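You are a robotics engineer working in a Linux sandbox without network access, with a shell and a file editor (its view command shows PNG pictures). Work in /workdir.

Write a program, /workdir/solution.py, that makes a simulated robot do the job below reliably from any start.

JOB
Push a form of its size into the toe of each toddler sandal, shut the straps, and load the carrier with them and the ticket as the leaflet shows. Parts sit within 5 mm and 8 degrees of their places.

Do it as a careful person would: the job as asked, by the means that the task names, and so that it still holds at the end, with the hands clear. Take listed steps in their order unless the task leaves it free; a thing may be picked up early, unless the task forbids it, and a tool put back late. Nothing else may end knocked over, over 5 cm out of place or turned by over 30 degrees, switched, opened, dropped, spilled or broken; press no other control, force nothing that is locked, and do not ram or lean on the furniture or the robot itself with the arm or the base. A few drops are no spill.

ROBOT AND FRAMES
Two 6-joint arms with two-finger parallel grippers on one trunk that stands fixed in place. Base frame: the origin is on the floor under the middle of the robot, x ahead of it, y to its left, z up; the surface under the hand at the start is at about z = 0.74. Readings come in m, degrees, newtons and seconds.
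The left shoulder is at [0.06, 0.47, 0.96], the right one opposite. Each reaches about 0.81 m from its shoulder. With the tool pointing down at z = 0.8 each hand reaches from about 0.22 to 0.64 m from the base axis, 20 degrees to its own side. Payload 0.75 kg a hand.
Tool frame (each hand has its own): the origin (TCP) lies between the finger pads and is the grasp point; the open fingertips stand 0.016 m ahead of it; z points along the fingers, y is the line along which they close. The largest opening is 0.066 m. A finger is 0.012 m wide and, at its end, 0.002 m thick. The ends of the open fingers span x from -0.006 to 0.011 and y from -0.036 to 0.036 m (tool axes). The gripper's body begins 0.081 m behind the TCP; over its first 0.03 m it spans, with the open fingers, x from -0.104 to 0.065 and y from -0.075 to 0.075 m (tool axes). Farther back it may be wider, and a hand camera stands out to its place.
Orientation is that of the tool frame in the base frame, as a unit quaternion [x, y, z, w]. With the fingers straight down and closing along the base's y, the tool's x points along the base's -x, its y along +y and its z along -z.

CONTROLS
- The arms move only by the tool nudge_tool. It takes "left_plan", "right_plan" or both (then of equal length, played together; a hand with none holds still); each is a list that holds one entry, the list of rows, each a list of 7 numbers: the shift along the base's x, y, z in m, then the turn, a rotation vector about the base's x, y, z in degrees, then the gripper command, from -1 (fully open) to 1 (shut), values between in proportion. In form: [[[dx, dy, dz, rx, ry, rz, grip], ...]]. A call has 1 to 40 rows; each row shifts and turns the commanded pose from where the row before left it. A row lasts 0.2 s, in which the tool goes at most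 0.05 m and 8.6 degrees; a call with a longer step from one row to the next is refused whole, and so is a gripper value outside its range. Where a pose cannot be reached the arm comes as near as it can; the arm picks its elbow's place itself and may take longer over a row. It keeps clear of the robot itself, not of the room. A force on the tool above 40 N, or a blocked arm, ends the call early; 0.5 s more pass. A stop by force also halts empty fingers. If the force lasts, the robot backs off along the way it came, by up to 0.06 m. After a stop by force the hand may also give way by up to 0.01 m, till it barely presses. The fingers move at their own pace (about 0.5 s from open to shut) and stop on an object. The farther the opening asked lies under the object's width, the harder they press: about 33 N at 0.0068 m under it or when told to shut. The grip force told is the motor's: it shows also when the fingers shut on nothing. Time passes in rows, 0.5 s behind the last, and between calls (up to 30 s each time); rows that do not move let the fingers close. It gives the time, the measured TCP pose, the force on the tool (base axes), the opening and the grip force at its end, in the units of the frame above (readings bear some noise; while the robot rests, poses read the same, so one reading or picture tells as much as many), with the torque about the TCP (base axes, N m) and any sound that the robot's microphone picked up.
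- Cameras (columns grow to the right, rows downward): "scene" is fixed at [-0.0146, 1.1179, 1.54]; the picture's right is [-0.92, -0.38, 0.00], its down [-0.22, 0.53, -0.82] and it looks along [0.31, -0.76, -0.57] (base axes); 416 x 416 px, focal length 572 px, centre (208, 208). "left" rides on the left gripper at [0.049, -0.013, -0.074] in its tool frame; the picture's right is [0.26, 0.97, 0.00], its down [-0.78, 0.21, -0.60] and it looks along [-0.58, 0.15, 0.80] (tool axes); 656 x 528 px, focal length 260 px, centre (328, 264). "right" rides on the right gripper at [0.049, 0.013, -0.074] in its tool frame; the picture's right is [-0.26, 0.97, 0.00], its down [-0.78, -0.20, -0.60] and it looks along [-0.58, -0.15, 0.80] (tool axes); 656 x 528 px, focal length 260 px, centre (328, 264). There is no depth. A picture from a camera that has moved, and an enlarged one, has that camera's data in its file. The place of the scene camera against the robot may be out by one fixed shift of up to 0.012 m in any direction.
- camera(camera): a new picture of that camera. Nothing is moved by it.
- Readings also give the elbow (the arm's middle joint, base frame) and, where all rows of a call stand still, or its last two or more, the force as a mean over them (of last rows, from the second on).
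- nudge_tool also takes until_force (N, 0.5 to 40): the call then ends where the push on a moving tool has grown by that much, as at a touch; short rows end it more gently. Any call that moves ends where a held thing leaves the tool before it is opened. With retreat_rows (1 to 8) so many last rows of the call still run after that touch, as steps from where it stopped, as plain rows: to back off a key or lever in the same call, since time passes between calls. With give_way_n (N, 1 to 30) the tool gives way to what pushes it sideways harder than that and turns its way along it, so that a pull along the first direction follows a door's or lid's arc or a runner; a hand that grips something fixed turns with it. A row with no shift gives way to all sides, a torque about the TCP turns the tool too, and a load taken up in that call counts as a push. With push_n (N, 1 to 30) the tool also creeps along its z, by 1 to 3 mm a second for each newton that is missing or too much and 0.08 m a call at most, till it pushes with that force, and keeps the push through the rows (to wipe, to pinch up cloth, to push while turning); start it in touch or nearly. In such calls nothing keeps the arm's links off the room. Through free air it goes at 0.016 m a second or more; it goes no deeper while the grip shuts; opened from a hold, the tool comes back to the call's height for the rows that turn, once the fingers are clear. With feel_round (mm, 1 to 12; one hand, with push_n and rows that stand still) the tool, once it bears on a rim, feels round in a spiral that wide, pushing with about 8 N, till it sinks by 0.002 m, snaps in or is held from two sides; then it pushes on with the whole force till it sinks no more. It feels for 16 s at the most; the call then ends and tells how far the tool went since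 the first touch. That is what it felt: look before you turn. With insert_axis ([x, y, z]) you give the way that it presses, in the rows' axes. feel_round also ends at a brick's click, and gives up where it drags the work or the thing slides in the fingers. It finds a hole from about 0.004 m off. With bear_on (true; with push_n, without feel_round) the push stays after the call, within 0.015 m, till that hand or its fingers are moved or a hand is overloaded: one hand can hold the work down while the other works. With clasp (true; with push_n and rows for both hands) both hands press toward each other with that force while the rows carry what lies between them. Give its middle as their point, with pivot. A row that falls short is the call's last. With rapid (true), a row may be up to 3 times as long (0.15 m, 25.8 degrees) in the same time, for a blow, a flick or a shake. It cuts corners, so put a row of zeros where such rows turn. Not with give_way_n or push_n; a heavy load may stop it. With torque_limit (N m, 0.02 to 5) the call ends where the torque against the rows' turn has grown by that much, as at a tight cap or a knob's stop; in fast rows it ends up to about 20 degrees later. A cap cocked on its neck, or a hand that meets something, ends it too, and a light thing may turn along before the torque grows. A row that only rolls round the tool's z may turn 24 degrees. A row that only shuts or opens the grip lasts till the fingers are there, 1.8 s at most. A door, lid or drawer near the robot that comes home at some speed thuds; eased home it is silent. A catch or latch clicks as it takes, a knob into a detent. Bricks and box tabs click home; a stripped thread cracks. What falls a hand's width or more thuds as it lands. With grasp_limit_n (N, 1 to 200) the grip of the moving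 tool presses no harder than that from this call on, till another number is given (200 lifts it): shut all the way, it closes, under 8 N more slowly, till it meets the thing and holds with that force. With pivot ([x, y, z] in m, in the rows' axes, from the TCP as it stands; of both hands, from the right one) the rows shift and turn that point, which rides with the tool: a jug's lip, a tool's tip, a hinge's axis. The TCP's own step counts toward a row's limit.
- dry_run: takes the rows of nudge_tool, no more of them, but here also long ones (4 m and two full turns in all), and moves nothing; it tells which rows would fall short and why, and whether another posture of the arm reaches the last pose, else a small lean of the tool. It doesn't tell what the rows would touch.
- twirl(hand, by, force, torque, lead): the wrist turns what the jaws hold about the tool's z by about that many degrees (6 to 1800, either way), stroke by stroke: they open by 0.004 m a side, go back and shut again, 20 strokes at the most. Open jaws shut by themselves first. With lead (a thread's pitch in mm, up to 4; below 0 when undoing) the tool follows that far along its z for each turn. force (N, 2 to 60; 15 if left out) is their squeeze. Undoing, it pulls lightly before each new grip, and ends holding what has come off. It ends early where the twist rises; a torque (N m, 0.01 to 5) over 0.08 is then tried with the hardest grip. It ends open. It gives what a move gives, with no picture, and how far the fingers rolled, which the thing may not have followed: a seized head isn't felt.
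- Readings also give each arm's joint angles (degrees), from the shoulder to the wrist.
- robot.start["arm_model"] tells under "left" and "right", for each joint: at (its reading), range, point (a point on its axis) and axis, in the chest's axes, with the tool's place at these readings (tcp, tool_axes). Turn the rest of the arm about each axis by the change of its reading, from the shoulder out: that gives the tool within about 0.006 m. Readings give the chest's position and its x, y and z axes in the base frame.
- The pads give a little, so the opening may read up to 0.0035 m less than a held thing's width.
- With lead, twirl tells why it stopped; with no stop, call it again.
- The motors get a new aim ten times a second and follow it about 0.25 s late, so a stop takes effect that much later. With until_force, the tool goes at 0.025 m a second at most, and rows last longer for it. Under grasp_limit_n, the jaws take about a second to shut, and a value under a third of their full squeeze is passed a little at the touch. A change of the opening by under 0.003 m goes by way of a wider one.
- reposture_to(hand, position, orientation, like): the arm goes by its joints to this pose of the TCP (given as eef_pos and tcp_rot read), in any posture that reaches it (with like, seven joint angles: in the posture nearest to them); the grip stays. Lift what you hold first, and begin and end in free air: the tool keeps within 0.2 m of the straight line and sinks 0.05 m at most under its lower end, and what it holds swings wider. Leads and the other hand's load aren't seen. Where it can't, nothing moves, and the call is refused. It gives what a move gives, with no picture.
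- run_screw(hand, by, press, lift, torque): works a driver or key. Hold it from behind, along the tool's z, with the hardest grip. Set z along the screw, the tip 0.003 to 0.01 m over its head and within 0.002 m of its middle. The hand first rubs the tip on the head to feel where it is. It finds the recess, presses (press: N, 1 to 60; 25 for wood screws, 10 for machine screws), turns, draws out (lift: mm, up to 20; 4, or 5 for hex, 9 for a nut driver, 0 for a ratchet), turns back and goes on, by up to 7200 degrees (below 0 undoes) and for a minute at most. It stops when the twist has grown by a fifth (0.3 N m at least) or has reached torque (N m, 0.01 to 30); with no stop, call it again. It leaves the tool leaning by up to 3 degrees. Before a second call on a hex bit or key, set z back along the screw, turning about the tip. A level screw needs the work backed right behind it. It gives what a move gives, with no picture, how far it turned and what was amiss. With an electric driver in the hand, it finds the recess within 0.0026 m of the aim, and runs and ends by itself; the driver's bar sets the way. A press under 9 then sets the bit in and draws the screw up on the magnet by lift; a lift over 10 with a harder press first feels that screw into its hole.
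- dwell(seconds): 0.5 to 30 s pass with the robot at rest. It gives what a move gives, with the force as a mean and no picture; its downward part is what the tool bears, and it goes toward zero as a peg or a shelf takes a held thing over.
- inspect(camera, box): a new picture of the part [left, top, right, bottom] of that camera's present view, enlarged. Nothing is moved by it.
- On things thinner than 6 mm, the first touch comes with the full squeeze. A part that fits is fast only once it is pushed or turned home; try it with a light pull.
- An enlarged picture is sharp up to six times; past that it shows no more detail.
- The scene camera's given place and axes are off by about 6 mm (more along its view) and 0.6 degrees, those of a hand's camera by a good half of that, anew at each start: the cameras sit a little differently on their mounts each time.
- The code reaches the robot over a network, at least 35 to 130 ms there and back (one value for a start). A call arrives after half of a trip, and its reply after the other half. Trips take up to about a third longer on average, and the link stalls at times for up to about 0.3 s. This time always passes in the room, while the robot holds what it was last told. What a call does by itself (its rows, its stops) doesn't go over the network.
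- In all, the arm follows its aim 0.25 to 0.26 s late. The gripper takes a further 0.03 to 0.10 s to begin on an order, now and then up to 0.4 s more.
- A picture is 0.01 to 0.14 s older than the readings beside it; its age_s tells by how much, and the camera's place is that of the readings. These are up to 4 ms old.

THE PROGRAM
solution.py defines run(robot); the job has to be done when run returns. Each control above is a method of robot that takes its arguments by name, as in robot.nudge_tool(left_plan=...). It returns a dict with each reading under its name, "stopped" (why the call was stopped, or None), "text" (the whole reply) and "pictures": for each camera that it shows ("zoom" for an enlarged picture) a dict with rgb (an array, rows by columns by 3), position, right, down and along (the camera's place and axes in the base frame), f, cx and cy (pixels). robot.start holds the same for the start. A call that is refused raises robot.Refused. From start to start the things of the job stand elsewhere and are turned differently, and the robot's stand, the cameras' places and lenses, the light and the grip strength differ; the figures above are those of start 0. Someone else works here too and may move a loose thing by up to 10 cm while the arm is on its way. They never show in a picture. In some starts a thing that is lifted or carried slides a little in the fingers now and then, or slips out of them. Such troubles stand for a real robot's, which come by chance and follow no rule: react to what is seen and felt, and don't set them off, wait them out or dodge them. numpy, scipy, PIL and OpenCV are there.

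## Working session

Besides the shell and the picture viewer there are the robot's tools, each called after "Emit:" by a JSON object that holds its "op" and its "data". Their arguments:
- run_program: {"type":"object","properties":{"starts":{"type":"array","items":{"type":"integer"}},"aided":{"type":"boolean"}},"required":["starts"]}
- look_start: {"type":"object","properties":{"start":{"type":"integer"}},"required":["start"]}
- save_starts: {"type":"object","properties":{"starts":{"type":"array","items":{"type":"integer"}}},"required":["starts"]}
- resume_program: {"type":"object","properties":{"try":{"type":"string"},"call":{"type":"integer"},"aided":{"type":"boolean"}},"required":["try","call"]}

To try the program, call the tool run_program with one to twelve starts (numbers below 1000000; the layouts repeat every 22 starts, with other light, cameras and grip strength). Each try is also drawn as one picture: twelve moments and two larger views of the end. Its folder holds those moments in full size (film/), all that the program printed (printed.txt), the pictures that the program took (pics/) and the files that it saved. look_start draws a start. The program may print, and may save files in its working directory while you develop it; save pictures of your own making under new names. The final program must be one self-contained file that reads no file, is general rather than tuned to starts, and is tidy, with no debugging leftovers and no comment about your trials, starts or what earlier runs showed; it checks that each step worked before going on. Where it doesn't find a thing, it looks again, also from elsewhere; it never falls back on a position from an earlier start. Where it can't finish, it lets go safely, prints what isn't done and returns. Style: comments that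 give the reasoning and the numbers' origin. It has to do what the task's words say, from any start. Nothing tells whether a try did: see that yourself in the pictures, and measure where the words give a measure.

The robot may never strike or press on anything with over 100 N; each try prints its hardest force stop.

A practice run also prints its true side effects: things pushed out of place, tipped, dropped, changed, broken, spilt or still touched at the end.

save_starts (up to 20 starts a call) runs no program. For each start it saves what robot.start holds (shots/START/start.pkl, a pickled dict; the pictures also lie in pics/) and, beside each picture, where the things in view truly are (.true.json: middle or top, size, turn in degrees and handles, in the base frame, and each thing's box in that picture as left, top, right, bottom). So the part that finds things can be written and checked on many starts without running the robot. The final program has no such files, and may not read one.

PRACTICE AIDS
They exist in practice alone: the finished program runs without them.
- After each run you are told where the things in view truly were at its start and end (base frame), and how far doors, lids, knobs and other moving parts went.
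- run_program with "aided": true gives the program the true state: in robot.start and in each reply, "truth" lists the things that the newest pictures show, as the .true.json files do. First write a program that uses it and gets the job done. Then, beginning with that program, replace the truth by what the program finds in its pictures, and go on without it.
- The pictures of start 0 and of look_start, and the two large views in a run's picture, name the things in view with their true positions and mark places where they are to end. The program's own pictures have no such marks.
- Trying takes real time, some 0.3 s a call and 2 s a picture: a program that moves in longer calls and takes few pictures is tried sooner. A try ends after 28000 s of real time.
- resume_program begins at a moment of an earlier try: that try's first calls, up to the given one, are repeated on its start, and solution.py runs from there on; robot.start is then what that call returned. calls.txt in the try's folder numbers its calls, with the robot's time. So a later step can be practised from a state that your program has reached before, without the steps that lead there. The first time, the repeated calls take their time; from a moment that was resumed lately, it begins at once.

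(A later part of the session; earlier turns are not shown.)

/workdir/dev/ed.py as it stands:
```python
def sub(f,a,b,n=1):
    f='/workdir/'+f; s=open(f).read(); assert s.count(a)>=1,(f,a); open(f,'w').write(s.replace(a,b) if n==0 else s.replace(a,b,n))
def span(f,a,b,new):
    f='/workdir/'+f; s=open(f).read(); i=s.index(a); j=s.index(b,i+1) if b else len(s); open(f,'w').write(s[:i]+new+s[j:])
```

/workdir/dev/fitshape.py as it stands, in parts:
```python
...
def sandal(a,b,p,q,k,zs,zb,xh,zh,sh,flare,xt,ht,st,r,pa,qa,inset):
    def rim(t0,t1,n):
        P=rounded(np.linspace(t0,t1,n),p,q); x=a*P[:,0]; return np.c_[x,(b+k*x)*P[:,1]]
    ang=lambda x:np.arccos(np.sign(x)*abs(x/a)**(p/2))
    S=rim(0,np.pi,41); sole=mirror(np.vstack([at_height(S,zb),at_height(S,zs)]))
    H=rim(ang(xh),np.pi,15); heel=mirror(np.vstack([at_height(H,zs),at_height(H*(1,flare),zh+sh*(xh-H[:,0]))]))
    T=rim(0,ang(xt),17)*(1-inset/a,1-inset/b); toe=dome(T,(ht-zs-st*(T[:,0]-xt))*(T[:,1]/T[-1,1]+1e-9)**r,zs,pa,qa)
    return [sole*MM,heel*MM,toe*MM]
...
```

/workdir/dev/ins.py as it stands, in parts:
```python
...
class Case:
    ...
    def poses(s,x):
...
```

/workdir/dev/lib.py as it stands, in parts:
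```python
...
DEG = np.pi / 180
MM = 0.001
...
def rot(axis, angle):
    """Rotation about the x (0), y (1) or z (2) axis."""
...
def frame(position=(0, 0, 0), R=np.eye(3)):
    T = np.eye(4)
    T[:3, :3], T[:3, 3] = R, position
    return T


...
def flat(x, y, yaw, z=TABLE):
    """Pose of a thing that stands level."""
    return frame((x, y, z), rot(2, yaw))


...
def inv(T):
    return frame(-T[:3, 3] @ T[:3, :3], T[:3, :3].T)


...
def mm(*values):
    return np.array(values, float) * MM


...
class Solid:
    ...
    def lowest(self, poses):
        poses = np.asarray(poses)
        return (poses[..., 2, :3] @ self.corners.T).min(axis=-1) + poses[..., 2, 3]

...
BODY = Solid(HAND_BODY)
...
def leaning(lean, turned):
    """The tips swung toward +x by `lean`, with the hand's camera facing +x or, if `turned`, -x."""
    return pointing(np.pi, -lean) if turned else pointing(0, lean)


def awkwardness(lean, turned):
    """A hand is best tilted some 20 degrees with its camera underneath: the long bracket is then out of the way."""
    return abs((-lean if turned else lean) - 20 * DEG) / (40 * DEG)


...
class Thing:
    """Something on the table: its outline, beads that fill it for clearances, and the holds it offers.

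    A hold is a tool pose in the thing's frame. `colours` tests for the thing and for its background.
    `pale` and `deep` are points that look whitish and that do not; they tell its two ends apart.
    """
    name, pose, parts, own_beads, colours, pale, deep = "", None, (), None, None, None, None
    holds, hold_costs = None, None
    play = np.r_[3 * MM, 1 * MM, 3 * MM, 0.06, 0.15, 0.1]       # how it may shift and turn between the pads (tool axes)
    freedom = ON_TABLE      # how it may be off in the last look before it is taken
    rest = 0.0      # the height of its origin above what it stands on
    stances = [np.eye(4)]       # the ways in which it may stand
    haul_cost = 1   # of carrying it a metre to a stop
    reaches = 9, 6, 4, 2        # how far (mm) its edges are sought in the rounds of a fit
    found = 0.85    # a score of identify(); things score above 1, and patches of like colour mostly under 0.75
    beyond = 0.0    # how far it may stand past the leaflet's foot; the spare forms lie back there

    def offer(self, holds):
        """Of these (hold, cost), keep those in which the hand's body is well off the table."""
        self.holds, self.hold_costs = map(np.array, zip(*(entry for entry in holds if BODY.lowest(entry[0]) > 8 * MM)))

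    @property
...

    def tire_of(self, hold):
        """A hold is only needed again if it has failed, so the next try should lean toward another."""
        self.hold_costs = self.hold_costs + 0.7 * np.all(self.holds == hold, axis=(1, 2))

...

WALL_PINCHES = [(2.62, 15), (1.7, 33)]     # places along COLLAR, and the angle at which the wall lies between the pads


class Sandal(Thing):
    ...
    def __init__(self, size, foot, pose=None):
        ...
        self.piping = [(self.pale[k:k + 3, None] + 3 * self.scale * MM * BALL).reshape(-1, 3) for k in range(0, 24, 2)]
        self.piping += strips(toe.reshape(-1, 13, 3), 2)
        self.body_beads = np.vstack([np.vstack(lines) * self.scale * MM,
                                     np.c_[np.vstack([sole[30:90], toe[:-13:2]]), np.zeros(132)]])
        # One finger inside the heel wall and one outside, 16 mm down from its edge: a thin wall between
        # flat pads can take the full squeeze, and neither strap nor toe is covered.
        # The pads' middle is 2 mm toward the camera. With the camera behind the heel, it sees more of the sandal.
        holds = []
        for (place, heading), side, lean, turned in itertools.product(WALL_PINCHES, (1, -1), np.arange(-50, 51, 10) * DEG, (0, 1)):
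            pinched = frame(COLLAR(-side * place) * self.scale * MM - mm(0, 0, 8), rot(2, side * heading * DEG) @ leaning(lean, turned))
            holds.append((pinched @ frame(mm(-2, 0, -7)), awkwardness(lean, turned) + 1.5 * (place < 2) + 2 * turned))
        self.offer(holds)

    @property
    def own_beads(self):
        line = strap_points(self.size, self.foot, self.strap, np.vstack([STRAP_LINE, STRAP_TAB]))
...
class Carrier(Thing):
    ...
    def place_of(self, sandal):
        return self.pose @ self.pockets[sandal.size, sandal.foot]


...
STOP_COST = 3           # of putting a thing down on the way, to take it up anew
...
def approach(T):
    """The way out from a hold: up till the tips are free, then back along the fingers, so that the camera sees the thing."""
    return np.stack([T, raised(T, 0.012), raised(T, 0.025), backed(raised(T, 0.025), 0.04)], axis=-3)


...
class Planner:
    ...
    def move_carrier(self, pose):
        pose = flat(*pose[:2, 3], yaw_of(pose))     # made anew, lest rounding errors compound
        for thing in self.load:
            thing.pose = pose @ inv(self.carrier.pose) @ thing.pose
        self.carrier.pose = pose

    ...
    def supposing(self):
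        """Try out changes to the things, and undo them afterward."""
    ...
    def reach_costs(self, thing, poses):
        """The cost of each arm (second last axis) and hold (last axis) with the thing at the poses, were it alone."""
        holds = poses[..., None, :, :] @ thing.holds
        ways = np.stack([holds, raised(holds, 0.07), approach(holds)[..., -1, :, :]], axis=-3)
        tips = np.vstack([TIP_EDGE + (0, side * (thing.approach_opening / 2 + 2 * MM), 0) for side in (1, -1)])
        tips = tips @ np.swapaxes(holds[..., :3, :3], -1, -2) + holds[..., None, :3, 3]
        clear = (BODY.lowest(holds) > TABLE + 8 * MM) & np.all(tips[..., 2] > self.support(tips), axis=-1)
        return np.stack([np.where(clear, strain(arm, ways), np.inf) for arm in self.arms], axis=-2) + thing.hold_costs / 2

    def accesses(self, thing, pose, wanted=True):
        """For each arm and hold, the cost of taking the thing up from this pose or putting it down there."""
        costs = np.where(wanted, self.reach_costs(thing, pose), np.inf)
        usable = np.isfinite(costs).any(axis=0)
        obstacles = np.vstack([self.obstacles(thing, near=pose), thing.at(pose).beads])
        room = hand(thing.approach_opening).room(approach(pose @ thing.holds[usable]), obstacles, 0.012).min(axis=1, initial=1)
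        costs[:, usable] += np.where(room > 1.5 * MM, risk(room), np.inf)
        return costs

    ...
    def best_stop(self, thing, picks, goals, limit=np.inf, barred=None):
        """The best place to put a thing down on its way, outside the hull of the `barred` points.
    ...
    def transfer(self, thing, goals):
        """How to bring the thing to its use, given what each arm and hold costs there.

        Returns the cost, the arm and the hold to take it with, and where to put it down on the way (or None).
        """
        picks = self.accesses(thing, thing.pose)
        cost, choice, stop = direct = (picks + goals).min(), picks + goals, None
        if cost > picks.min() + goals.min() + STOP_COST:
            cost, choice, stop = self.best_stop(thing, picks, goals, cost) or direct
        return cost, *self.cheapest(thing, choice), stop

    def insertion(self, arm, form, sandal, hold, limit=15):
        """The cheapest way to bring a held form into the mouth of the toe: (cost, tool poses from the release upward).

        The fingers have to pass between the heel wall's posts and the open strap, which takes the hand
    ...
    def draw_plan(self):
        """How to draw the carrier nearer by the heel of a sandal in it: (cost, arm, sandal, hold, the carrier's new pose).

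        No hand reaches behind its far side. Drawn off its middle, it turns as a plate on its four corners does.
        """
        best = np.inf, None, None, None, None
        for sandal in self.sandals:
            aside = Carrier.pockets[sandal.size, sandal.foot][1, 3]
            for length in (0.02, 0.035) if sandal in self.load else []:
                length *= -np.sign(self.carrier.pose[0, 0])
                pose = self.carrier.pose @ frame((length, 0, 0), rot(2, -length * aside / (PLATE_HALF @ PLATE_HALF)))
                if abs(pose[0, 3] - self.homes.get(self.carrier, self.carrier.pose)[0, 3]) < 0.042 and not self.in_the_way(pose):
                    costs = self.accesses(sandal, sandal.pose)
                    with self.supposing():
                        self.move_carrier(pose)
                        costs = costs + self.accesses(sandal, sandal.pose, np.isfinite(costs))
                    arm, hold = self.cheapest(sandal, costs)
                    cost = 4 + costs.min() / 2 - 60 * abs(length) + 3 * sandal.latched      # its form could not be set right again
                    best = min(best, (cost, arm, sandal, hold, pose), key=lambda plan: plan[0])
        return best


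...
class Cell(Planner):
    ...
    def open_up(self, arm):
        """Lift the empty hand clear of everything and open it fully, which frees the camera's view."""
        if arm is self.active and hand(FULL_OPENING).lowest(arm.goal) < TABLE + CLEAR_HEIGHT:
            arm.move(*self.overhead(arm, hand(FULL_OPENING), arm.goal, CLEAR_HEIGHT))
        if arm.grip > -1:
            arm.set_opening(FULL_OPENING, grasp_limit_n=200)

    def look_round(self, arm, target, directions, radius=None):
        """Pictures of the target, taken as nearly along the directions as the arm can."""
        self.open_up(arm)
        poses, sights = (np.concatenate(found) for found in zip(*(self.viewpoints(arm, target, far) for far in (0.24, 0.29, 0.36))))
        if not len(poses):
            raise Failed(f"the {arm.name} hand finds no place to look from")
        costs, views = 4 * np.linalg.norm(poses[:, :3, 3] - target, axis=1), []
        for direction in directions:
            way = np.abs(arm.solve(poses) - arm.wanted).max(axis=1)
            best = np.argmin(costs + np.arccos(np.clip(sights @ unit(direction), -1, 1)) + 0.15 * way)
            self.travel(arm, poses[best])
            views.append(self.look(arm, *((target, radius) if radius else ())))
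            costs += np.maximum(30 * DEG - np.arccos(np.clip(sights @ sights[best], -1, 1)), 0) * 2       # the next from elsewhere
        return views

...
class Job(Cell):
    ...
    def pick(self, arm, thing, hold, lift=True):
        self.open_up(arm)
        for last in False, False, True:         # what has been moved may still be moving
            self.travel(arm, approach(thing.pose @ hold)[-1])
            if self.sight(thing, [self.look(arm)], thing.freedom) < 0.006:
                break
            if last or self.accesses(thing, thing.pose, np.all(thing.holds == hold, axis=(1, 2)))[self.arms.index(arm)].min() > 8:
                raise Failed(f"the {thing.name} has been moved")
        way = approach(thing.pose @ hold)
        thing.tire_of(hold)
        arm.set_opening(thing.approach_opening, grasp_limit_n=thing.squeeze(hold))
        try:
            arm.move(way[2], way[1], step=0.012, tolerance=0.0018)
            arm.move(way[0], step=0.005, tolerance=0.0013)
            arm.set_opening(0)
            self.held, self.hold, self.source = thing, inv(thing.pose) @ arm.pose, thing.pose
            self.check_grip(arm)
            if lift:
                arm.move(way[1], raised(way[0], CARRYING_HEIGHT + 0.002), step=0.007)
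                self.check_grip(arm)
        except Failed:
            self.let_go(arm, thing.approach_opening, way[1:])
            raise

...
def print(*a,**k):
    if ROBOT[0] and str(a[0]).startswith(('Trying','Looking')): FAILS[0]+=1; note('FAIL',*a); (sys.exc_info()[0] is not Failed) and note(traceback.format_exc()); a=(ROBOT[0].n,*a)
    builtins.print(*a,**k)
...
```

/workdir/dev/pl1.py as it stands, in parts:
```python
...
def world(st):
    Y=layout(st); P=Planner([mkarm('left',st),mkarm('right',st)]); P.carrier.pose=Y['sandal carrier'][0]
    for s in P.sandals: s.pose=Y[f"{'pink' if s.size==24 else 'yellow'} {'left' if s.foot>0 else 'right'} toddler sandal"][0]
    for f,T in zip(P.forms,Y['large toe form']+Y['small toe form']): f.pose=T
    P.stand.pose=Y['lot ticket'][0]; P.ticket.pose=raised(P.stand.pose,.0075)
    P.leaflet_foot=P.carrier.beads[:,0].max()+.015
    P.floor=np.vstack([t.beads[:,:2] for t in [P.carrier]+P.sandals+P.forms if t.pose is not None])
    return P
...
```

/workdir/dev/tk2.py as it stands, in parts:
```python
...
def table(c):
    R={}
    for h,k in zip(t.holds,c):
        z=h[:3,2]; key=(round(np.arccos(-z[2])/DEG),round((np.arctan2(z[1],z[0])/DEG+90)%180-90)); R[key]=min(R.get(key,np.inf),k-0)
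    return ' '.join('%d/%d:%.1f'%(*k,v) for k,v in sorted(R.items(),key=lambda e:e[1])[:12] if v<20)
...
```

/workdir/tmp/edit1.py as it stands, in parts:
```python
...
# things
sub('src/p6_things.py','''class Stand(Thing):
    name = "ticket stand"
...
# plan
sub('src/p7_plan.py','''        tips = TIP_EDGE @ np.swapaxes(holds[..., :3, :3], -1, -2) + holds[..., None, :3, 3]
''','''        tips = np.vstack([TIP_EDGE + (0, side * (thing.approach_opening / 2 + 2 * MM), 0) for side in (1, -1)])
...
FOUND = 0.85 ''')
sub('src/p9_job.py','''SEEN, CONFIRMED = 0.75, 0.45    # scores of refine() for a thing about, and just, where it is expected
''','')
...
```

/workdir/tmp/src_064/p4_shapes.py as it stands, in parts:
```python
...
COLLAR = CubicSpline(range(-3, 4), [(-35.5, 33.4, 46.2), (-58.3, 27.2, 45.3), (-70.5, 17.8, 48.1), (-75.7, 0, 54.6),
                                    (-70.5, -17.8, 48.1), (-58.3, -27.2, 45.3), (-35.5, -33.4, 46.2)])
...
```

```bash
cd /workdir && export OMP_NUM_THREADS=1 && sed -n 1,62p src/p4_shapes.py; cat > dev/pl7.py <<'E'
from pl1 import *
P=world(18)
for t in P.things:
    if t is not P.carrier and t is not P.sandals[1]: t.pose=None
P.carrier.pose=flat(.5,-.3,0)
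s=P.sandals[1]
for y in (.2,.37):
  print('y',y,'yaw:',*['%4d'%a for a in range(0,360,15)])
  for x in np.arange(.6,.75,.02):
    print('x %.2f    '%x,*['%4.1f'%min(P.accesses(s,s.__setattr__('pose',flat(x,y,a*DEG)) or s.pose).min(),99) for a in range(0,360,15)])
print([(round(t,2),COLLAR(t).round(1),round(np.degrees(np.arctan2(*(COLLAR(t+.01)-COLLAR(t-.01))[1::-1])))) for t in np.arange(0,3.01,.25)])
E
cd dev; python3 pl7.py; ls ../runs/064_start238/pics | wc -l;  grep -n "camera\|inspect" ../runs/064_start238/calls.txt | awk '{print NR-1":"$1":"$2}' | tr '\n' ' ' | cut -c1-1500
```

```text
# ---------------------------------------------------------------- shapes

# Things are modelled as unions of convex parts. The numbers (mm) were fitted to outlines in
# calibrated close-ups of size 24; size 21 is the same shape, scaled by the ratio of the lengths.
SCALE = {24: 1.0, 21: 0.895}
FOOTBED = 12.5
BALL = unit(np.array([p for p in itertools.product((-1.0, 0.0, 1.0), repeat=3) if any(p)]))


def rounded(first, last, count, *fullness):
    """An arc of the unit circle, squared off the more the farther `fullness` is above 2."""
    angles = np.linspace(first, last, count) * DEG
    arc = np.c_[np.cos(angles), np.sin(angles)]
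    return np.sign(arc) * np.abs(arc) ** (2 / np.array(fullness))


def mirrored(points):
    return np.vstack([points, points[::-1] * (1, -1, 1)])


def dome(rim, heights, arch, base):
    """Copies of an arch, stood on the points (x, half width) of a rim."""
    return np.array([(x, width * y, base + height * z) for (x, width), height in zip(rim, heights) for y, z in arch])


# The padded edge of the heel wall, from its front end to the middle of the back.
COLLAR = CubicSpline(range(-3, 4), [(-35.5, 33.4, 46.2), (-58.3, 27.2, 45.3), (-70.5, 17.8, 48.1), (-75.7, 0, 54.6),
                                    (-70.5, -17.8, 48.1), (-58.3, -27.2, 45.3), (-35.5, -33.4, 46.2)])
VAMP_EDGE = 23.6


def sandal_parts(size, foot):
    """Sole, toe cap and three pieces of the heel wall. x points to the toe; foot is 1 for left and -1 for right."""
    rim = np.r_[rounded(0, 90, 15, 3.2, 2.7) * (61.5, 36.2), rounded(95, 180, 15, 2.7, 2.85) * (101.3, 36.2)] + (19.9, 0)
    sole = mirrored(np.vstack([at_height(rim, 0.6), at_height(rim, 13.6)]))
    cap = rounded(0, 90, 12, 3.2, 2.7)
    heights = (36.8 - 11.2 * cap[:, 0]) * cap[:, 1] ** 0.7
    toe = dome(cap * (57.2, 35.5) + (VAMP_EDGE, 0), heights, rounded(0, 180, 13, 3.65, 2.2), 13.6)
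    top = COLLAR(np.linspace(-3, 3, 13))
    bottom = at_height(top * (1.113, 0.98, 1) + (4.1, 0, 0), 16.6)
    heel = [(np.r_[top[k:k + 5], bottom[k:k + 5]][:, None] + 3 * BALL).reshape(-1, 3) for k in (0, 4, 8)]
    for part in sole, toe:      # the toe is drawn toward the inner side
        part[:, 1] -= foot * 4.8 * np.clip((part[:, 0] - 19) / 62.4, 0, 1) ** 2.35
    return [part * SCALE[size] * MM for part in (sole, toe, *heel)]


# The strap is a stiff band on a hinge at the sandal's inner side; its line is given across the sandal, as it stands open.
HINGE, STRAP_OPEN, STRAP_EDGES = np.array([36.0, 21.0]), 95 * DEG, (-2.0, 19.5)
STRAP_LINE = np.array([(36, 21), (52, 21), (68, 27), (79, 42), (82, 58), (77, 75), (62, 88), (45, 89)])
STRAP_TAB = (42, 97)


def strap_points(size, foot, angle, line=STRAP_LINE):
    """Points of the strap's middle line, with the strap open by this angle."""
    across = (line - HINGE) @ rot(2, STRAP_OPEN - angle)[:2, :2].T + HINGE
    return np.c_[np.full(len(line), np.mean(STRAP_EDGES)), across * (-foot, 1)] * SCALE[size] * MM


def strap_parts(size, foot, angle):
    line = strap_points(size, foot, angle)
y 0.2 yaw:    0   15   30   45   60   75   90  105  120  135  150  165  180  195  210  225  240  255  270  285  300  315  330  345
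x 0.60      0.1  0.1  0.1  0.2  0.3  0.5  1.6  1.7  1.8  1.5  1.4  1.7  1.7  0.9  0.7  0.6  0.4  0.2  0.2  0.1  0.1  0.1  0.1  0.1
x 0.62      0.1  0.1  0.2  0.3  0.6  1.7  1.9 99.0 99.0  1.7  1.5  1.6  1.7  1.3  1.2  0.9  0.8  0.5  0.2  0.1  0.1  0.1  0.1  0.1
x 0.64      0.1  0.2  0.2  1.0  1.9 99.0 99.0 99.0 99.0 99.0  1.6  1.6  1.9  1.4  1.4  1.4  1.6  1.8  0.5  0.2  0.1  0.1  0.1  0.1
x 0.66      0.2  0.2  0.5 99.0 99.0 99.0 99.0 99.0 99.0 99.0  2.2  1.6  2.0  1.5  1.5  1.6  2.0  2.1 99.0  0.3  0.2  0.2  0.1  0.1
x 0.68      0.2  0.4 99.0 99.0 99.0 99.0 99.0 99.0 99.0 99.0 99.0  2.2  2.3  1.6  1.7  2.3  2.4 99.0 99.0 99.0  0.3  0.2  0.2  0.2
x 0.70      0.4 99.0 99.0 99.0 99.0 99.0 99.0 99.0 99.0 99.0 99.0 99.0 99.0  3.2  2.9  2.8  3.5 99.0 99.0 99.0 99.0  0.4  0.3  0.3
x 0.72     99.0 99.0 99.0 99.0 99.0 99.0 99.0 99.0 99.0 99.0 99.0 99.0 99.0 99.0 99.0 99.0 99.0 99.0 99.0 99.0 99.0 99.0 99.0 99.0
x 0.74     99.0 99.0 99.0 99.0 99.0 99.0 99.0 99.0 99.0 99.0 99.0 99.0 99.0 99.0 99.0 99.0 99.0 99.0 99.0 99.0 99.0 99.0 99.0 99.0
y 0.37 yaw:    0   15   30   45   60   75   90  105  120  135  150  165  180  195  210  225  240  255  270  285  300  315  330  345
x 0.60      0.1  0.1  0.1  0.1  0.1  0.1  0.2  0.2  0.3  0.8  0.7  0.7  1.4  1.4  0.4  0.3  0.2  0.2  0.1  0.1  0.1  0.1  0.1  0.1
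x 0.62      0.1  0.1  0.1  0.1  0.1  0.2  0.2  0.3  0.4  0.8  1.1  0.8  1.5  1.4  0.5  0.4  0.3  0.2  0.2  0.1  0.1  0.1  0.1  0.1
x 0.64      0.1  0.1  0.1  0.1  0.2  0.2  0.3  0.4  1.0  1.6  1.4  1.3  1.7  1.6  0.7  0.6  0.4  0.3  0.2  0.1  0.1  0.1  0.1  0.1
x 0.66      0.1  0.1  0.1  0.1  0.2  0.4  0.5  1.6  1.7  2.1  1.6  1.4  1.6  1.8  1.0  0.8  0.7  0.5  0.3  0.2  0.1  0.1  0.1  0.1
x 0.68      0.1  0.1  0.1  0.2  0.3  0.8  1.8  2.2 99.0 99.0  1.9  1.5  1.5  1.9  1.3  1.3  1.2  1.0  0.7  0.3  0.2  0.1  0.1  0.1
x 0.70      0.1  0.1  0.2  0.3  2.0 99.0 99.0 99.0 99.0 99.0 99.0  1.8  1.6  2.0  1.4  1.4  1.5  1.7  1.9  2.0  0.2  0.2  0.1  0.1
x 0.72      0.2  0.2  0.2  1.0 99.0 99.0 99.0 99.0 99.0 99.0 99.0 99.0  1.8  2.1  1.6  1.6  1.8  2.2  2.5 99.0  0.7  0.2  0.2  0.2
x 0.74      0.2  0.3  0.8 99.0 99.0 99.0 99.0 99.0 99.0 99.0 99.0 99.0 99.0  2.8  1.9  2.1  2.5  2.8 99.0 99.0 99.0  0.7  0.3  0.2
[(np.float64(0.0), array([-75.7,   0. ,  54.6]), -90), (np.float64(0.25), array([-75.3,  -4.9,  53.9]), -81), (np.float64(0.5), array([-74.2,  -9.6,  52.2]), -73), (np.float64(0.75), array([-72.6, -14. ,  50.1]), -65), (np.float64(1.0), array([-70.5, -17.8,  48.1]), -57), (np.float64(1.25), array([-68.1, -20.9,  46.7]), -48), (np.float64(1.5), array([-65.3, -23.4,  45.8]), -37), (np.float64(1.75), array([-62.1, -25.5,  45.4]), -28), (np.float64(2.0), array([-58.3, -27.2,  45.3]), -21), (np.float64(2.25), array([-53.8, -28.7,  45.5]), -17), (np.float64(2.5), array([-48.6, -30.2,  45.7]), -15), (np.float64(2.75), array([-42.5, -31.7,  46. ]), -14), (np.float64(3.0), array([-35.5, -33.4,  46.2]), -14)]
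222
0:8:8:31.1 1:10:10:35.5 2:12:12:39.5 3:14:14:45.5 4:17:17:55.5 5:19:19:61.0 6:24:24:83.9 7:26:26:88.1 8:28:28:92.3 9:30:30:96.4 10:33:33:106.5 11:35:35:112.0 12:40:40:136.9 13:42:42:143.9 14:44:44:148.3 15:48:48:165.6 16:50:50:172.6 17:52:52:177.0 18:55:55:186.8 19:57:57:203.3 20:65:65:224.8 21:74:74:258.9 22:83:83:274.9 23:91:91:289.3 24:93:93:297.1 25:95:95:311.6 26:110:110:346.4 27:118:118:365.9 28:129:129:385.9 29:131:131:391.5 30:141:141:423.6 31:143:143:430.4 32:152:152:457.2 33:154:154:464.0 34:169:169:496.6 35:171:171:504.9 36:174:174:514.6 37:179:179:524.0 38:181:181:531.1 39:183:183:535.5 40:188:188:554.0 41:190:190:561.0 42:192:192:565.4 43:195:195:575.4 44:206:206:645.0 45:209:209:654.0 46:211:211:661.0 47:213:213:665.5 48:217:217:682.6 49:219:219:689.6 50:221:221:694.1 51:224:224:705.1 52:227:227:740.9 53:229:229:747.9 54:231:231:752.4 55:235:235:769.7 56:237:237:776.7 57:239:239:781.2 58:242:242:791.9 59:245:245:827.5 60:247:247:834.5 61:249:249:838.9 62:253:253:856.0 63:255:255:863.1 64:257:257:867.5 65:260:260:878.6 66:263:263:914.4 67:265:265:921.4 68:267:267:925.9 69:271:271:943.2 70:273:273:950.2 71:275:275:954.9 72:278:278:965.6 73:281:281:1001.2 74:283:283:1008.2 75:285:285:1012.6 76:289:289:1029.8 77:291:291:1036.8 78:293:293:1041.2 79:296:296:1052.3 80:299:299:1088.1 81:301:301:1095.2 82:303:303:1099.6 83:307:307:1116.9 84:309:309:1123.9 85:311:311:1128.3 86:314:314:1139.2 87:317:317:1174.8 88:319:319:1181.8 89:321:321:1186.3 90:325:325:1203.5 91:327:32
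```

```bash
cd /workdir && export OMP_NUM_THREADS=1 && python3 - <<'E'
import sys; sys.path.insert(0,'dev')
from ed import *
sub('src/p6_things.py','''WALL_PINCHES = [(2.62, 15), (1.7, 33)]     # places along COLLAR, and the angle at which the wall lies between the pads
''','''# Places along COLLAR, the angle at which the wall lies between the pads there, and a cost for the wall's curving.
# The last, beside the pull tab, is for a sandal that lies far off and crosswise: the hand can only lean along the wall.
WALL_PINCHES = [(2.62, 15, 0), (1.7, 33, 1.5), (0.85, 62, 10)]
''')
sub('src/p6_things.py','''        for (place, heading), side, lean''','''        for (place, heading, cost), side, lean''')
sub('src/p6_things.py','''+ 1.5 * (place < 2) + 2 * turned''','''+ cost + 2 * turned''')
sub('src/p7_plan.py','''            cost, choice, stop = self.best_stop(thing, picks, goals, cost) or direct
''','''            cost, choice, stop = self.best_stop(thing, picks, goals, cost) or direct
        if cost == np.inf > picks.min() + goals.min():
            # No single stop serves. So the other arm is to take it by any hold, and to change its grip at a second stop.
            handed = np.where(np.isinf(picks.min(axis=1)), goals.min(axis=1) + 2 * STOP_COST, np.inf)
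            cost, choice, stop = self.best_stop(thing, picks, handed[:, None] + np.zeros_like(goals)) or direct
''')
E
cat src/p*.py dev/devlib.py > dev/lib.py; cd dev; python3 pl7.py | head -18 & python3 pl6.py; wait; cat e12.py
```

```text
y 0.2 yaw:    0   15   30   45   60   75   90  105  120  135  150  165  180  195  210  225  240  255  270  285  300  315  330  345
x 0.60      0.1  0.1  0.1  0.2  0.3  0.5  1.6  1.7  1.8  1.5  1.4  1.7  1.7  0.9  0.7  0.6  0.4  0.2  0.2  0.1  0.1  0.1  0.1  0.1
x 0.62      0.1  0.1  0.2  0.3  0.6  1.7  1.9  7.7 99.0  1.7  1.5  1.6  1.7  1.3  1.2  0.9  0.8  0.5  0.2  0.1  0.1  0.1  0.1  0.1
x 0.64      0.1  0.2  0.2  1.0  1.9  7.1  7.4 99.0 99.0 99.0  1.6  1.6  1.9  1.4  1.4  1.4  1.6  1.8  0.5  0.2  0.1  0.1  0.1  0.1
x 0.66      0.2  0.2  0.5  6.2  7.1  7.4 99.0 99.0 99.0 99.0  2.2  1.6  2.0  1.5  1.5  1.6  2.0  2.1  6.1  0.3  0.2  0.2  0.1  0.1
x 0.68      0.2  0.4  6.1  7.4  7.8 99.0 99.0 99.0 99.0 99.0 99.0  2.2  2.3  1.6  1.7  2.3  2.4  7.7  7.4  6.1  0.3  0.2  0.2  0.2
x 0.70      0.4  6.2 99.0 99.0 99.0 99.0 99.0 99.0 99.0 99.0 99.0 99.0 99.0  3.2  2.9  2.8  3.5  9.9  9.9 99.0  6.2  0.4  0.3  0.3
x 0.72     99.0 99.0 99.0 99.0 99.0 99.0 99.0 99.0 99.0 99.0 99.0 99.0 99.0 99.0 99.0 99.0 99.0 99.0 99.0 99.0 99.0 99.0 99.0 99.0
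x 0.74     99.0 99.0 99.0 99.0 99.0 99.0 99.0 99.0 99.0 99.0 99.0 99.0 99.0 99.0 99.0 99.0 99.0 99.0 99.0 99.0 99.0 99.0 99.0 99.0
y 0.37 yaw:    0   15   30   45   60   75   90  105  120  135  150  165  180  195  210  225  240  255  270  285  300  315  330  345
x 0.60      0.1  0.1  0.1  0.1  0.1  0.1  0.2  0.2  0.3  0.8  0.7  0.7  1.4  1.4  0.4  0.3  0.2  0.2  0.1  0.1  0.1  0.1  0.1  0.1
x 0.62      0.1  0.1  0.1  0.1  0.1  0.2  0.2  0.3  0.4  0.8  1.1  0.8  1.5  1.4  0.5  0.4  0.3  0.2  0.2  0.1  0.1  0.1  0.1  0.1
x 0.64      0.1  0.1  0.1  0.1  0.2  0.2  0.3  0.4  1.0  1.6  1.4  1.3  1.7  1.6  0.7  0.6  0.4  0.3  0.2  0.1  0.1  0.1  0.1  0.1
x 0.66      0.1  0.1  0.1  0.1  0.2  0.4  0.5  1.6  1.7  2.1  1.6  1.4  1.6  1.8  1.0  0.8  0.7  0.5  0.3  0.2  0.1  0.1  0.1  0.1
x 0.68      0.1  0.1  0.1  0.2  0.3  0.8  1.8  2.2 99.0 99.0  1.9  1.5  1.5  1.9  1.3  1.3  1.2  1.0  0.7  0.3  0.2  0.1  0.1  0.1
x 0.70      0.1  0.1  0.2  0.3  2.0  7.0  7.1 99.0 99.0 99.0 99.0  1.8  1.6  2.0  1.4  1.4  1.5  1.7  1.9  2.0  0.2  0.2  0.1  0.1
x 0.72      0.2  0.2  0.2  1.0  6.5  7.3 99.0 99.0 99.0 99.0 99.0 99.0  1.8  2.1  1.6  1.6  1.8  2.2  2.5  6.3  0.7  0.2  0.2  0.2
x 0.74      0.2  0.3  0.8  6.4 99.0 99.0 99.0 99.0 99.0 99.0 99.0 99.0 99.0  2.8  1.9  2.1  2.5  2.8  9.7  9.7  6.3  0.7  0.3  0.2
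floor hull [ 0.2953 -0.5759] [0.707  0.2945] shoulder [0.0599 0.4698 0.9599]
(600.0 -161.0 740.0 | y0.0 p0.0 r0.0) (377.2 -418.8 740.0 | y27.0 p0.0 r0.0)
 goals [inf inf] [0 0] picks [   inf 0.3415] [ 0 41] transfer inf None seating inf
 stops 455 both 0 []
 best shift (np.float64(29.95364239671203), np.float64(0.05))
(600.0 -112.0 740.0 | y0.0 p0.0 r0.0) (377.2 -418.8 740.0 | y27.0 p0.0 r0.0)
 goals [0.3527    inf] [3 0] picks [   inf 0.3415] [ 0 41] transfer 14.057679210615188 (540.8 -50.4 752.0 | y-30.0 p0.0 r0.0) seating 5.410398155240843
 stops 454 both 5 ['(540.8 -50.4 752.0 | y-30.0 p0.0 r0.0)', '(540.9 -25.0 752.0 | y0.0 p0.0 r0.0)', '(540.9 0.0 752.0 | y0.0 p0.0 r0.0)', '(540.8 -0.4 752.0 | y-30.0 p0.0 r0.0)', '(565.9 0.0 752.0 | y0.0 p0.0 r0.0)']
 best shift (np.float64(27.022864410072984), 0)
--- 238
(684.1 373.7 740.0 | y106.0 p0.0 r0.0) 0.6733857769143273
 goals [0.1453 6.3669] [27  2] picks [7.1547    inf] [1 0] transfer 14.1427605987978 None
RESUME=None
MOST_TRIES=5
def run(robot):
    robot=Counting(robot); t=time.process_time(); j=None
    try:
        if RESUME:
            j,_=restore(robot,*RESUME)
        else:
            j=Job(robot)
            j.begin()
            for th in j.things: note(th.name,ps(th.pose))
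        j.work()
        j.finish()
    except Exception as e: print('FAILED',repr(e)); note(traceback.format_exc())
    finally: print('calls',robot.n,'pics',len(LOG),'cpu %.0f'%(time.process_time()-t)); save(errors=[a.errors for a in j.arms],carrier=j.carrier.pose)
```

```bash
cd /workdir && export OMP_NUM_THREADS=1 && cp tmp/src_064/p6_things.py src/p6_things.py && python3 - <<'E'
import sys; sys.path.insert(0,'dev')
from ed import *
sub('src/p6_things.py','''    A hold is a tool pose in the thing's frame. `colours` tests for the thing and for its background.
''','''    A hold is a tool pose in the thing's frame; `settled` has the holds as they are once the fingers have shut.
    `colours` tests for the thing and for its background.
''')
sub('src/p6_things.py','''    holds, hold_costs = None, None
''','''    holds, hold_costs, settled = None, None, None
''')
sub('src/p6_things.py','''        """Of these (hold, cost), keep those in which the hand's body is well off the table."""
        self.holds, self.hold_costs = map(np.array, zip(*(entry for entry in holds if BODY.lowest(entry[0]) > 8 * MM)))
''','''        """Of these (hold, cost, and the settled hold if it differs), keep those in which the hand's body is well off the table."""
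        kept = [(*entry, entry[0])[:3] for entry in holds if BODY.lowest(entry[0]) > 8 * MM]
        self.holds, self.hold_costs, self.settled = map(np.array, zip(*kept))

    def holds_at(self, pose):
        """The holds for taking it from where it is, or else for putting it down."""
        return self.holds if pose is self.pose else self.settled
''')
sub('src/p6_things.py','''WALL_PINCHES = [(2.62, 15), (1.7, 33)]     # places along COLLAR, and the angle at which the wall lies between the pads
''','''# Places along COLLAR, the angle at which the wall lies between the pads there, the hand's tilt across the wall, and a cost.
# The tilt adds 8 cm of reach for a sandal that lies far off and crosswise; it then rolls upright between the pads.
WALL_PINCHES = [(2.62, 15, 0, 0), (1.7, 33, 0, 1.5), (2.62, 15, 24, 8)]
''')
span('src/p6_things.py','        for (place, heading), side, lean','        self.offer(holds)\n\n    @property\n    def own_beads','''        for (place, heading, tilt, cost), side, lean, turned in itertools.product(WALL_PINCHES, (1, -1), range(-50, 51, 10), (0, 1)):
            wall = frame(COLLAR(-side * place) * self.scale * MM - mm(0, 0, 8), rot(2, side * heading * DEG))
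            hold, settled = (wall @ frame(R=rot(0, -side * angle * DEG) @ leaning(lean * DEG, turned)) @ frame(mm(-2, 0, -7))
                             for angle in (tilt, 0))
            holds.append((hold, awkwardness(lean * DEG, turned) + cost + 2 * turned, settled))
''')
sub('src/p7_plan.py','holds = poses[..., None, :, :] @ thing.holds','holds = poses[..., None, :, :] @ thing.holds_at(poses)')
sub('src/p7_plan.py','approach(pose @ thing.holds[usable])','approach(pose @ thing.holds_at(pose)[usable])')
sub('src/p9_job.py','''        self.open_up(arm)
        for last in False, False, True:         # what''','''        chosen = np.all(thing.holds == hold, axis=(1, 2))
        self.open_up(arm)
        for last in False, False, True:         # what''')
sub('src/p9_job.py','self.accesses(thing, thing.pose, np.all(thing.holds == hold, axis=(1, 2)))','self.accesses(thing, thing.pose, chosen)')
sub('src/p9_job.py','''        thing.tire_of(hold)
''','''        thing.tire_of(chosen)
''')
sub('src/p6_things.py','''    def tire_of(self, hold):''','''    def tire_of(self, chosen):''')
sub('src/p6_things.py','''0.7 * np.all(self.holds == hold, axis=(1, 2))''','''0.7 * chosen''')
sub('src/p9_job.py','''self.held, self.hold, self.source = thing, inv(thing.pose) @ arm.pose, thing.pose''','''self.held, self.hold, self.source = thing, thing.settled[chosen][0] @ inv(way[0]) @ arm.pose, thing.pose''')
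E
cat dev/ed.py; grep -n "holds\b\|offer(" src/*.py | grep -v "#" | cut -c1-170; sed -n '/^WALL_P/,/def own_beads/p' src/p6_things.py | tail -16
cat src/p*.py dev/devlib.py > dev/lib.py; cd dev; python3 pl7.py | head -18 & python3 pl6.py; wait
```

```text
def sub(f,a,b,n=1):
    f='/workdir/'+f; s=open(f).read(); assert s.count(a)>=1,(f,a); open(f,'w').write(s.replace(a,b) if n==0 else s.replace(a,b,n))
def span(f,a,b,new):
    f='/workdir/'+f; s=open(f).read(); i=s.index(a); j=s.index(b,i+1) if b else len(s); open(f,'w').write(s[:i]+new+s[j:])
src/p2_arm.py:177:        """After a stop the robot holds about the pose that it reads; the next free move tells how nearly."""
src/p6_things.py:85:    """Something on the table: its outline, beads that fill it for clearances, and the holds it offers.
src/p6_things.py:87:    A hold is a tool pose in the thing's frame; `settled` has the holds as they are once the fingers have shut.
src/p6_things.py:92:    holds, hold_costs, settled = None, None, None
src/p6_things.py:102:    def offer(self, holds):
src/p6_things.py:104:        kept = [(*entry, entry[0])[:3] for entry in holds if BODY.lowest(entry[0]) > 8 * MM]
src/p6_things.py:105:        self.holds, self.hold_costs, self.settled = map(np.array, zip(*kept))
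src/p6_things.py:108:        """The holds for taking it from where it is, or else for putting it down."""
src/p6_things.py:109:        return self.holds if pose is self.pose else self.settled
src/p6_things.py:200:        holds = []
src/p6_things.py:205:            holds.append((hold, awkwardness(lean * DEG, turned) + cost + 2 * turned, settled))
src/p6_things.py:206:        self.offer(holds)
src/p6_things.py:277:        self.offer((tips_at(mm(-4 * self.scale, 0, z), leaning(lean * DEG, turned)), awkwardness(lean * DEG, turned) + doubt)
src/p6_things.py:318:        self.offer((frame(mm(0, 0, z), pointing((face + skew) * DEG, lean * DEG)) @ frame(mm(0, 0, max(27 * np.sin(abs(skew) * DEG) - 3, 0))),
src/p6_things.py:337:        self.offer((tips_at(mm(0, -end * 12, z), pointing(end * np.pi / 2, lean * DEG)), abs(lean - 40) / 40 + z / 50)
src/p7_plan.py:79:    """Chooses arms, holds and ways, from where the things are believed to be."""
src/p7_plan.py:210:        holds = poses[..., None, :, :] @ thing.holds_at(poses)
src/p7_plan.py:211:        ways = np.stack([holds, raised(holds, 0.07), approach(holds)[..., -1, :, :]], axis=-3)
src/p7_plan.py:213:        tips = tips @ np.swapaxes(holds[..., :3, :3], -1, -2) + holds[..., None, :3, 3]
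src/p7_plan.py:214:        clear = (BODY.lowest(holds) > TABLE + 8 * MM) & np.all(tips[..., 2] > self.support(tips), axis=-1)
src/p7_plan.py:279:        return self.arms[arm], thing.holds[index]
src/p7_plan.py:324:        costs = np.full((len(self.arms), len(form.holds)), np.inf)
src/p7_plan.py:325:        firm = np.array([form.is_firm(hold) for hold in form.holds])
src/p7_plan.py:328:            costs[k, index] = self.insertion(self.arms[k], form, sandal, form.holds[index], limit)[0]
src/p7_plan.py:407:        The tips should trail the hand by 20 degrees or more: the fingers' flank then also holds the sandal down.
src/p8_cell.py:81:        """The parts of the things that may hide this one. The ticket stands above all but the block that holds it."""
src/p9_job.py:48:        chosen = np.all(thing.holds == hold, axis=(1, 2))
src/p9_job.py:483:        """Put back what the hand still holds, and open it."""
        self.piping += strips(toe.reshape(-1, 13, 3), 2)
        self.body_beads = np.vstack([np.vstack(lines) * self.scale * MM,
                                     np.c_[np.vstack([sole[30:90], toe[:-13:2]]), np.zeros(132)]])
        # One finger inside the heel wall and one outside, 16 mm down from its edge: a thin wall between
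        # flat pads can take the full squeeze, and neither strap nor toe is covered.
        # The pads' middle is 2 mm toward the camera. With the camera behind the heel, it sees more of the sandal.
        holds = []
        for (place, heading, tilt, cost), side, lean, turned in itertools.product(WALL_PINCHES, (1, -1), range(-50, 51, 10), (0, 1)):
            wall = frame(COLLAR(-side * place) * self.scale * MM - mm(0, 0, 8), rot(2, side * heading * DEG))
            hold, settled = (wall @ frame(R=rot(0, -side * angle * DEG) @ leaning(lean * DEG, turned)) @ frame(mm(-2, 0, -7))
                             for angle in (tilt, 0))
            holds.append((hold, awkwardness(lean * DEG, turned) + cost + 2 * turned, settled))
        self.offer(holds)

    @property
    def own_beads(self):
y 0.2 yaw:    0   15   30   45   60   75   90  105  120  135  150  165  180  195  210  225  240  255  270  285  300  315  330  345
x 0.60      0.1  0.1  0.1  0.2  0.3  0.5  1.6  1.7  1.8  1.5  1.4  1.7  1.7  0.9  0.7  0.6  0.4  0.2  0.2  0.1  0.1  0.1  0.1  0.1
x 0.62      0.1  0.1  0.2  0.3  0.6  1.7  1.9  5.9 99.0  1.7  1.5  1.6  1.7  1.3  1.2  0.9  0.8  0.5  0.2  0.1  0.1  0.1  0.1  0.1
x 0.64      0.1  0.2  0.2  1.0  1.9  5.3  5.4  6.2 99.0 99.0  1.6  1.6  1.9  1.4  1.4  1.4  1.6  1.8  0.5  0.2  0.1  0.1  0.1  0.1
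x 0.66      0.2  0.2  0.5  5.3  5.3  5.4  5.9  6.6 99.0 99.0  2.2  1.6  2.0  1.5  1.5  1.6  2.0  2.1  5.3  0.3  0.2  0.2  0.1  0.1
x 0.68      0.2  0.4  5.3  5.3  5.3  5.5  6.2 99.0 99.0 99.0 99.0  2.2  2.3  1.6  1.7  2.3  2.4  5.3  5.3  5.3  0.3  0.2  0.2  0.2
x 0.70      0.4  5.4  5.4  5.4  5.5  6.1 99.0 99.0 99.0 99.0 99.0 99.0  7.6  3.2  2.9  2.8  3.5  5.4  5.4  5.4  5.4  0.4  0.3  0.3
x 0.72      5.9  5.8  5.6  5.6  6.1 99.0 99.0 99.0 99.0 99.0 99.0 99.0 99.0 99.0  6.8  6.8  6.7  6.2  5.6  5.6  5.8  5.9  5.9  5.9
x 0.74      5.9  5.9  6.1 99.0 99.0 99.0 99.0 99.0 99.0 99.0 99.0 99.0 99.0 99.0 99.0 99.0 99.0 99.0 99.0  6.1  5.9  5.9  5.9  5.9
y 0.37 yaw:    0   15   30   45   60   75   90  105  120  135  150  165  180  195  210  225  240  255  270  285  300  315  330  345
x 0.60      0.1  0.1  0.1  0.1  0.1  0.1  0.2  0.2  0.3  0.8  0.7  0.7  1.4  1.4  0.4  0.3  0.2  0.2  0.1  0.1  0.1  0.1  0.1  0.1
x 0.62      0.1  0.1  0.1  0.1  0.1  0.2  0.2  0.3  0.4  0.8  1.1  0.8  1.5  1.4  0.5  0.4  0.3  0.2  0.2  0.1  0.1  0.1  0.1  0.1
x 0.64      0.1  0.1  0.1  0.1  0.2  0.2  0.3  0.4  1.0  1.6  1.4  1.3  1.7  1.6  0.7  0.6  0.4  0.3  0.2  0.1  0.1  0.1  0.1  0.1
x 0.66      0.1  0.1  0.1  0.1  0.2  0.4  0.5  1.6  1.7  2.1  1.6  1.4  1.6  1.8  1.0  0.8  0.7  0.5  0.3  0.2  0.1  0.1  0.1  0.1
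x 0.68      0.1  0.1  0.1  0.2  0.3  0.8  1.8  2.2  6.1 99.0  1.9  1.5  1.5  1.9  1.3  1.3  1.2  1.0  0.7  0.3  0.2  0.1  0.1  0.1
x 0.70      0.1  0.1  0.2  0.3  2.0  5.3  5.3  5.5  6.1 99.0 99.0  1.8  1.6  2.0  1.4  1.4  1.5  1.7  1.9  2.0  0.2  0.2  0.1  0.1
x 0.72      0.2  0.2  0.2  1.0  5.3  5.3  5.4  6.0 99.0 99.0 99.0 99.0  1.8  2.1  1.6  1.6  1.8  2.2  2.5  5.3  0.7  0.2  0.2  0.2
x 0.74      0.2  0.3  0.8  5.3  5.3  5.4  5.8  6.7 99.0 99.0 99.0 99.0 99.0  2.8  1.9  2.1  2.5  2.8  5.4  5.3  5.3  0.7  0.3  0.2
floor hull [ 0.2953 -0.5759] [0.707  0.2945] shoulder [0.0599 0.4698 0.9599]
(600.0 -161.0 740.0 | y0.0 p0.0 r0.0) (377.2 -418.8 740.0 | y27.0 p0.0 r0.0)
 goals [inf inf] [0 0] picks [   inf 0.3415] [ 0 40] transfer inf None seating inf
 stops 455 both 0 []
 best shift (np.float64(29.95364239671203), np.float64(0.05))
(600.0 -112.0 740.0 | y0.0 p0.0 r0.0) (377.2 -418.8 740.0 | y27.0 p0.0 r0.0)
 goals [0.3527    inf] [4 0] picks [   inf 0.3415] [ 0 40] transfer 14.057679210615188 (540.8 -50.4 752.0 | y-30.0 p0.0 r0.0) seating 5.410398155240843
 stops 454 both 2 ['(540.8 -50.4 752.0 | y-30.0 p0.0 r0.0)', '(540.9 0.0 752.0 | y0.0 p0.0 r0.0)']
 best shift (np.float64(27.022864410072984), 0)
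--- 238
(684.1 373.7 740.0 | y106.0 p0.0 r0.0) 0.6733857769143273
 goals [0.1453    inf] [25  0] picks [5.3716    inf] [3 0] transfer 9.789539650006866 None
```

```bash
cd /workdir && export OMP_NUM_THREADS=1 && python3 - <<'E'
import sys; sys.path.insert(0,'dev')
from ed import *
sub('src/p7_plan.py','''                    costs = self.accesses(sandal, sandal.pose)
                    with self.supposing():
                        self.move_carrier(pose)
                        costs = costs + self.accesses(sandal, sandal.pose, np.isfinite(costs))''','''                    costs = self.accesses(sandal, self.carrier.place_of(sandal))
                    with self.supposing():
                        self.move_carrier(pose)
                        costs = costs + self.accesses(sandal, self.carrier.place_of(sandal), np.isfinite(costs))''')
sub('src/p6_things.py','(2.62, 15, 24, 8)]','(2.62, 15, 24, 8), (1.7, 33, 24, 10)]')
E
cat src/p*.py dev/devlib.py > dev/lib.py; (cd dev; python3 pl7.py | head -18 | cut -c1-10,36-75); ./mk.sh e12
```

```text
y 0.2 yaw:   75   90  105  120  135  150  165  180
x 0.60      0.5  1.6  1.7  1.8  1.5  1.4  1.7  1.7
x 0.62      1.7  1.9  5.9 99.0  1.7  1.5  1.6  1.7
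x 0.64      5.3  5.4  6.2 99.0 99.0  1.6  1.6  1.9
x 0.66      5.4  5.9  6.6 99.0 99.0  2.2  1.6  2.0
x 0.68      5.5  6.2 99.0 99.0 99.0 99.0  2.2  2.3
x 0.70      6.1 99.0 99.0 99.0 99.0 99.0 99.0  7.6
x 0.72      8.1 99.0 99.0 99.0 99.0 99.0 99.0 99.0
x 0.74     99.0 99.0 99.0 99.0 99.0 99.0 99.0 99.0
y 0.37 yaw0   75   90  105  120  135  150  165  18
x 0.60      0.1  0.2  0.2  0.3  0.8  0.7  0.7  1.4
x 0.62      0.2  0.2  0.3  0.4  0.8  1.1  0.8  1.5
x 0.64      0.2  0.3  0.4  1.0  1.6  1.4  1.3  1.7
x 0.66      0.4  0.5  1.6  1.7  2.1  1.6  1.4  1.6
x 0.68      0.8  1.8  2.2  6.1 99.0  1.9  1.5  1.5
x 0.70      5.3  5.3  5.5  6.1 99.0 99.0  1.8  1.6
x 0.72      5.3  5.4  6.0 99.0 99.0 99.0 99.0  1.8
x 0.74      5.4  5.8  6.7 99.0 99.0 99.0 99.0 99.0
```

```bash
cd /workdir && sed -i 's/, (1.7, 33, 24, 10)\]/]/' src/p6_things.py && grep -n "^WALL_PINCHES" src/p6_things.py && ./mk.sh e12
```

```text
166:WALL_PINCHES = [(2.62, 15, 0, 0), (1.7, 33, 0, 1.5), (2.62, 15, 24, 8)]
```

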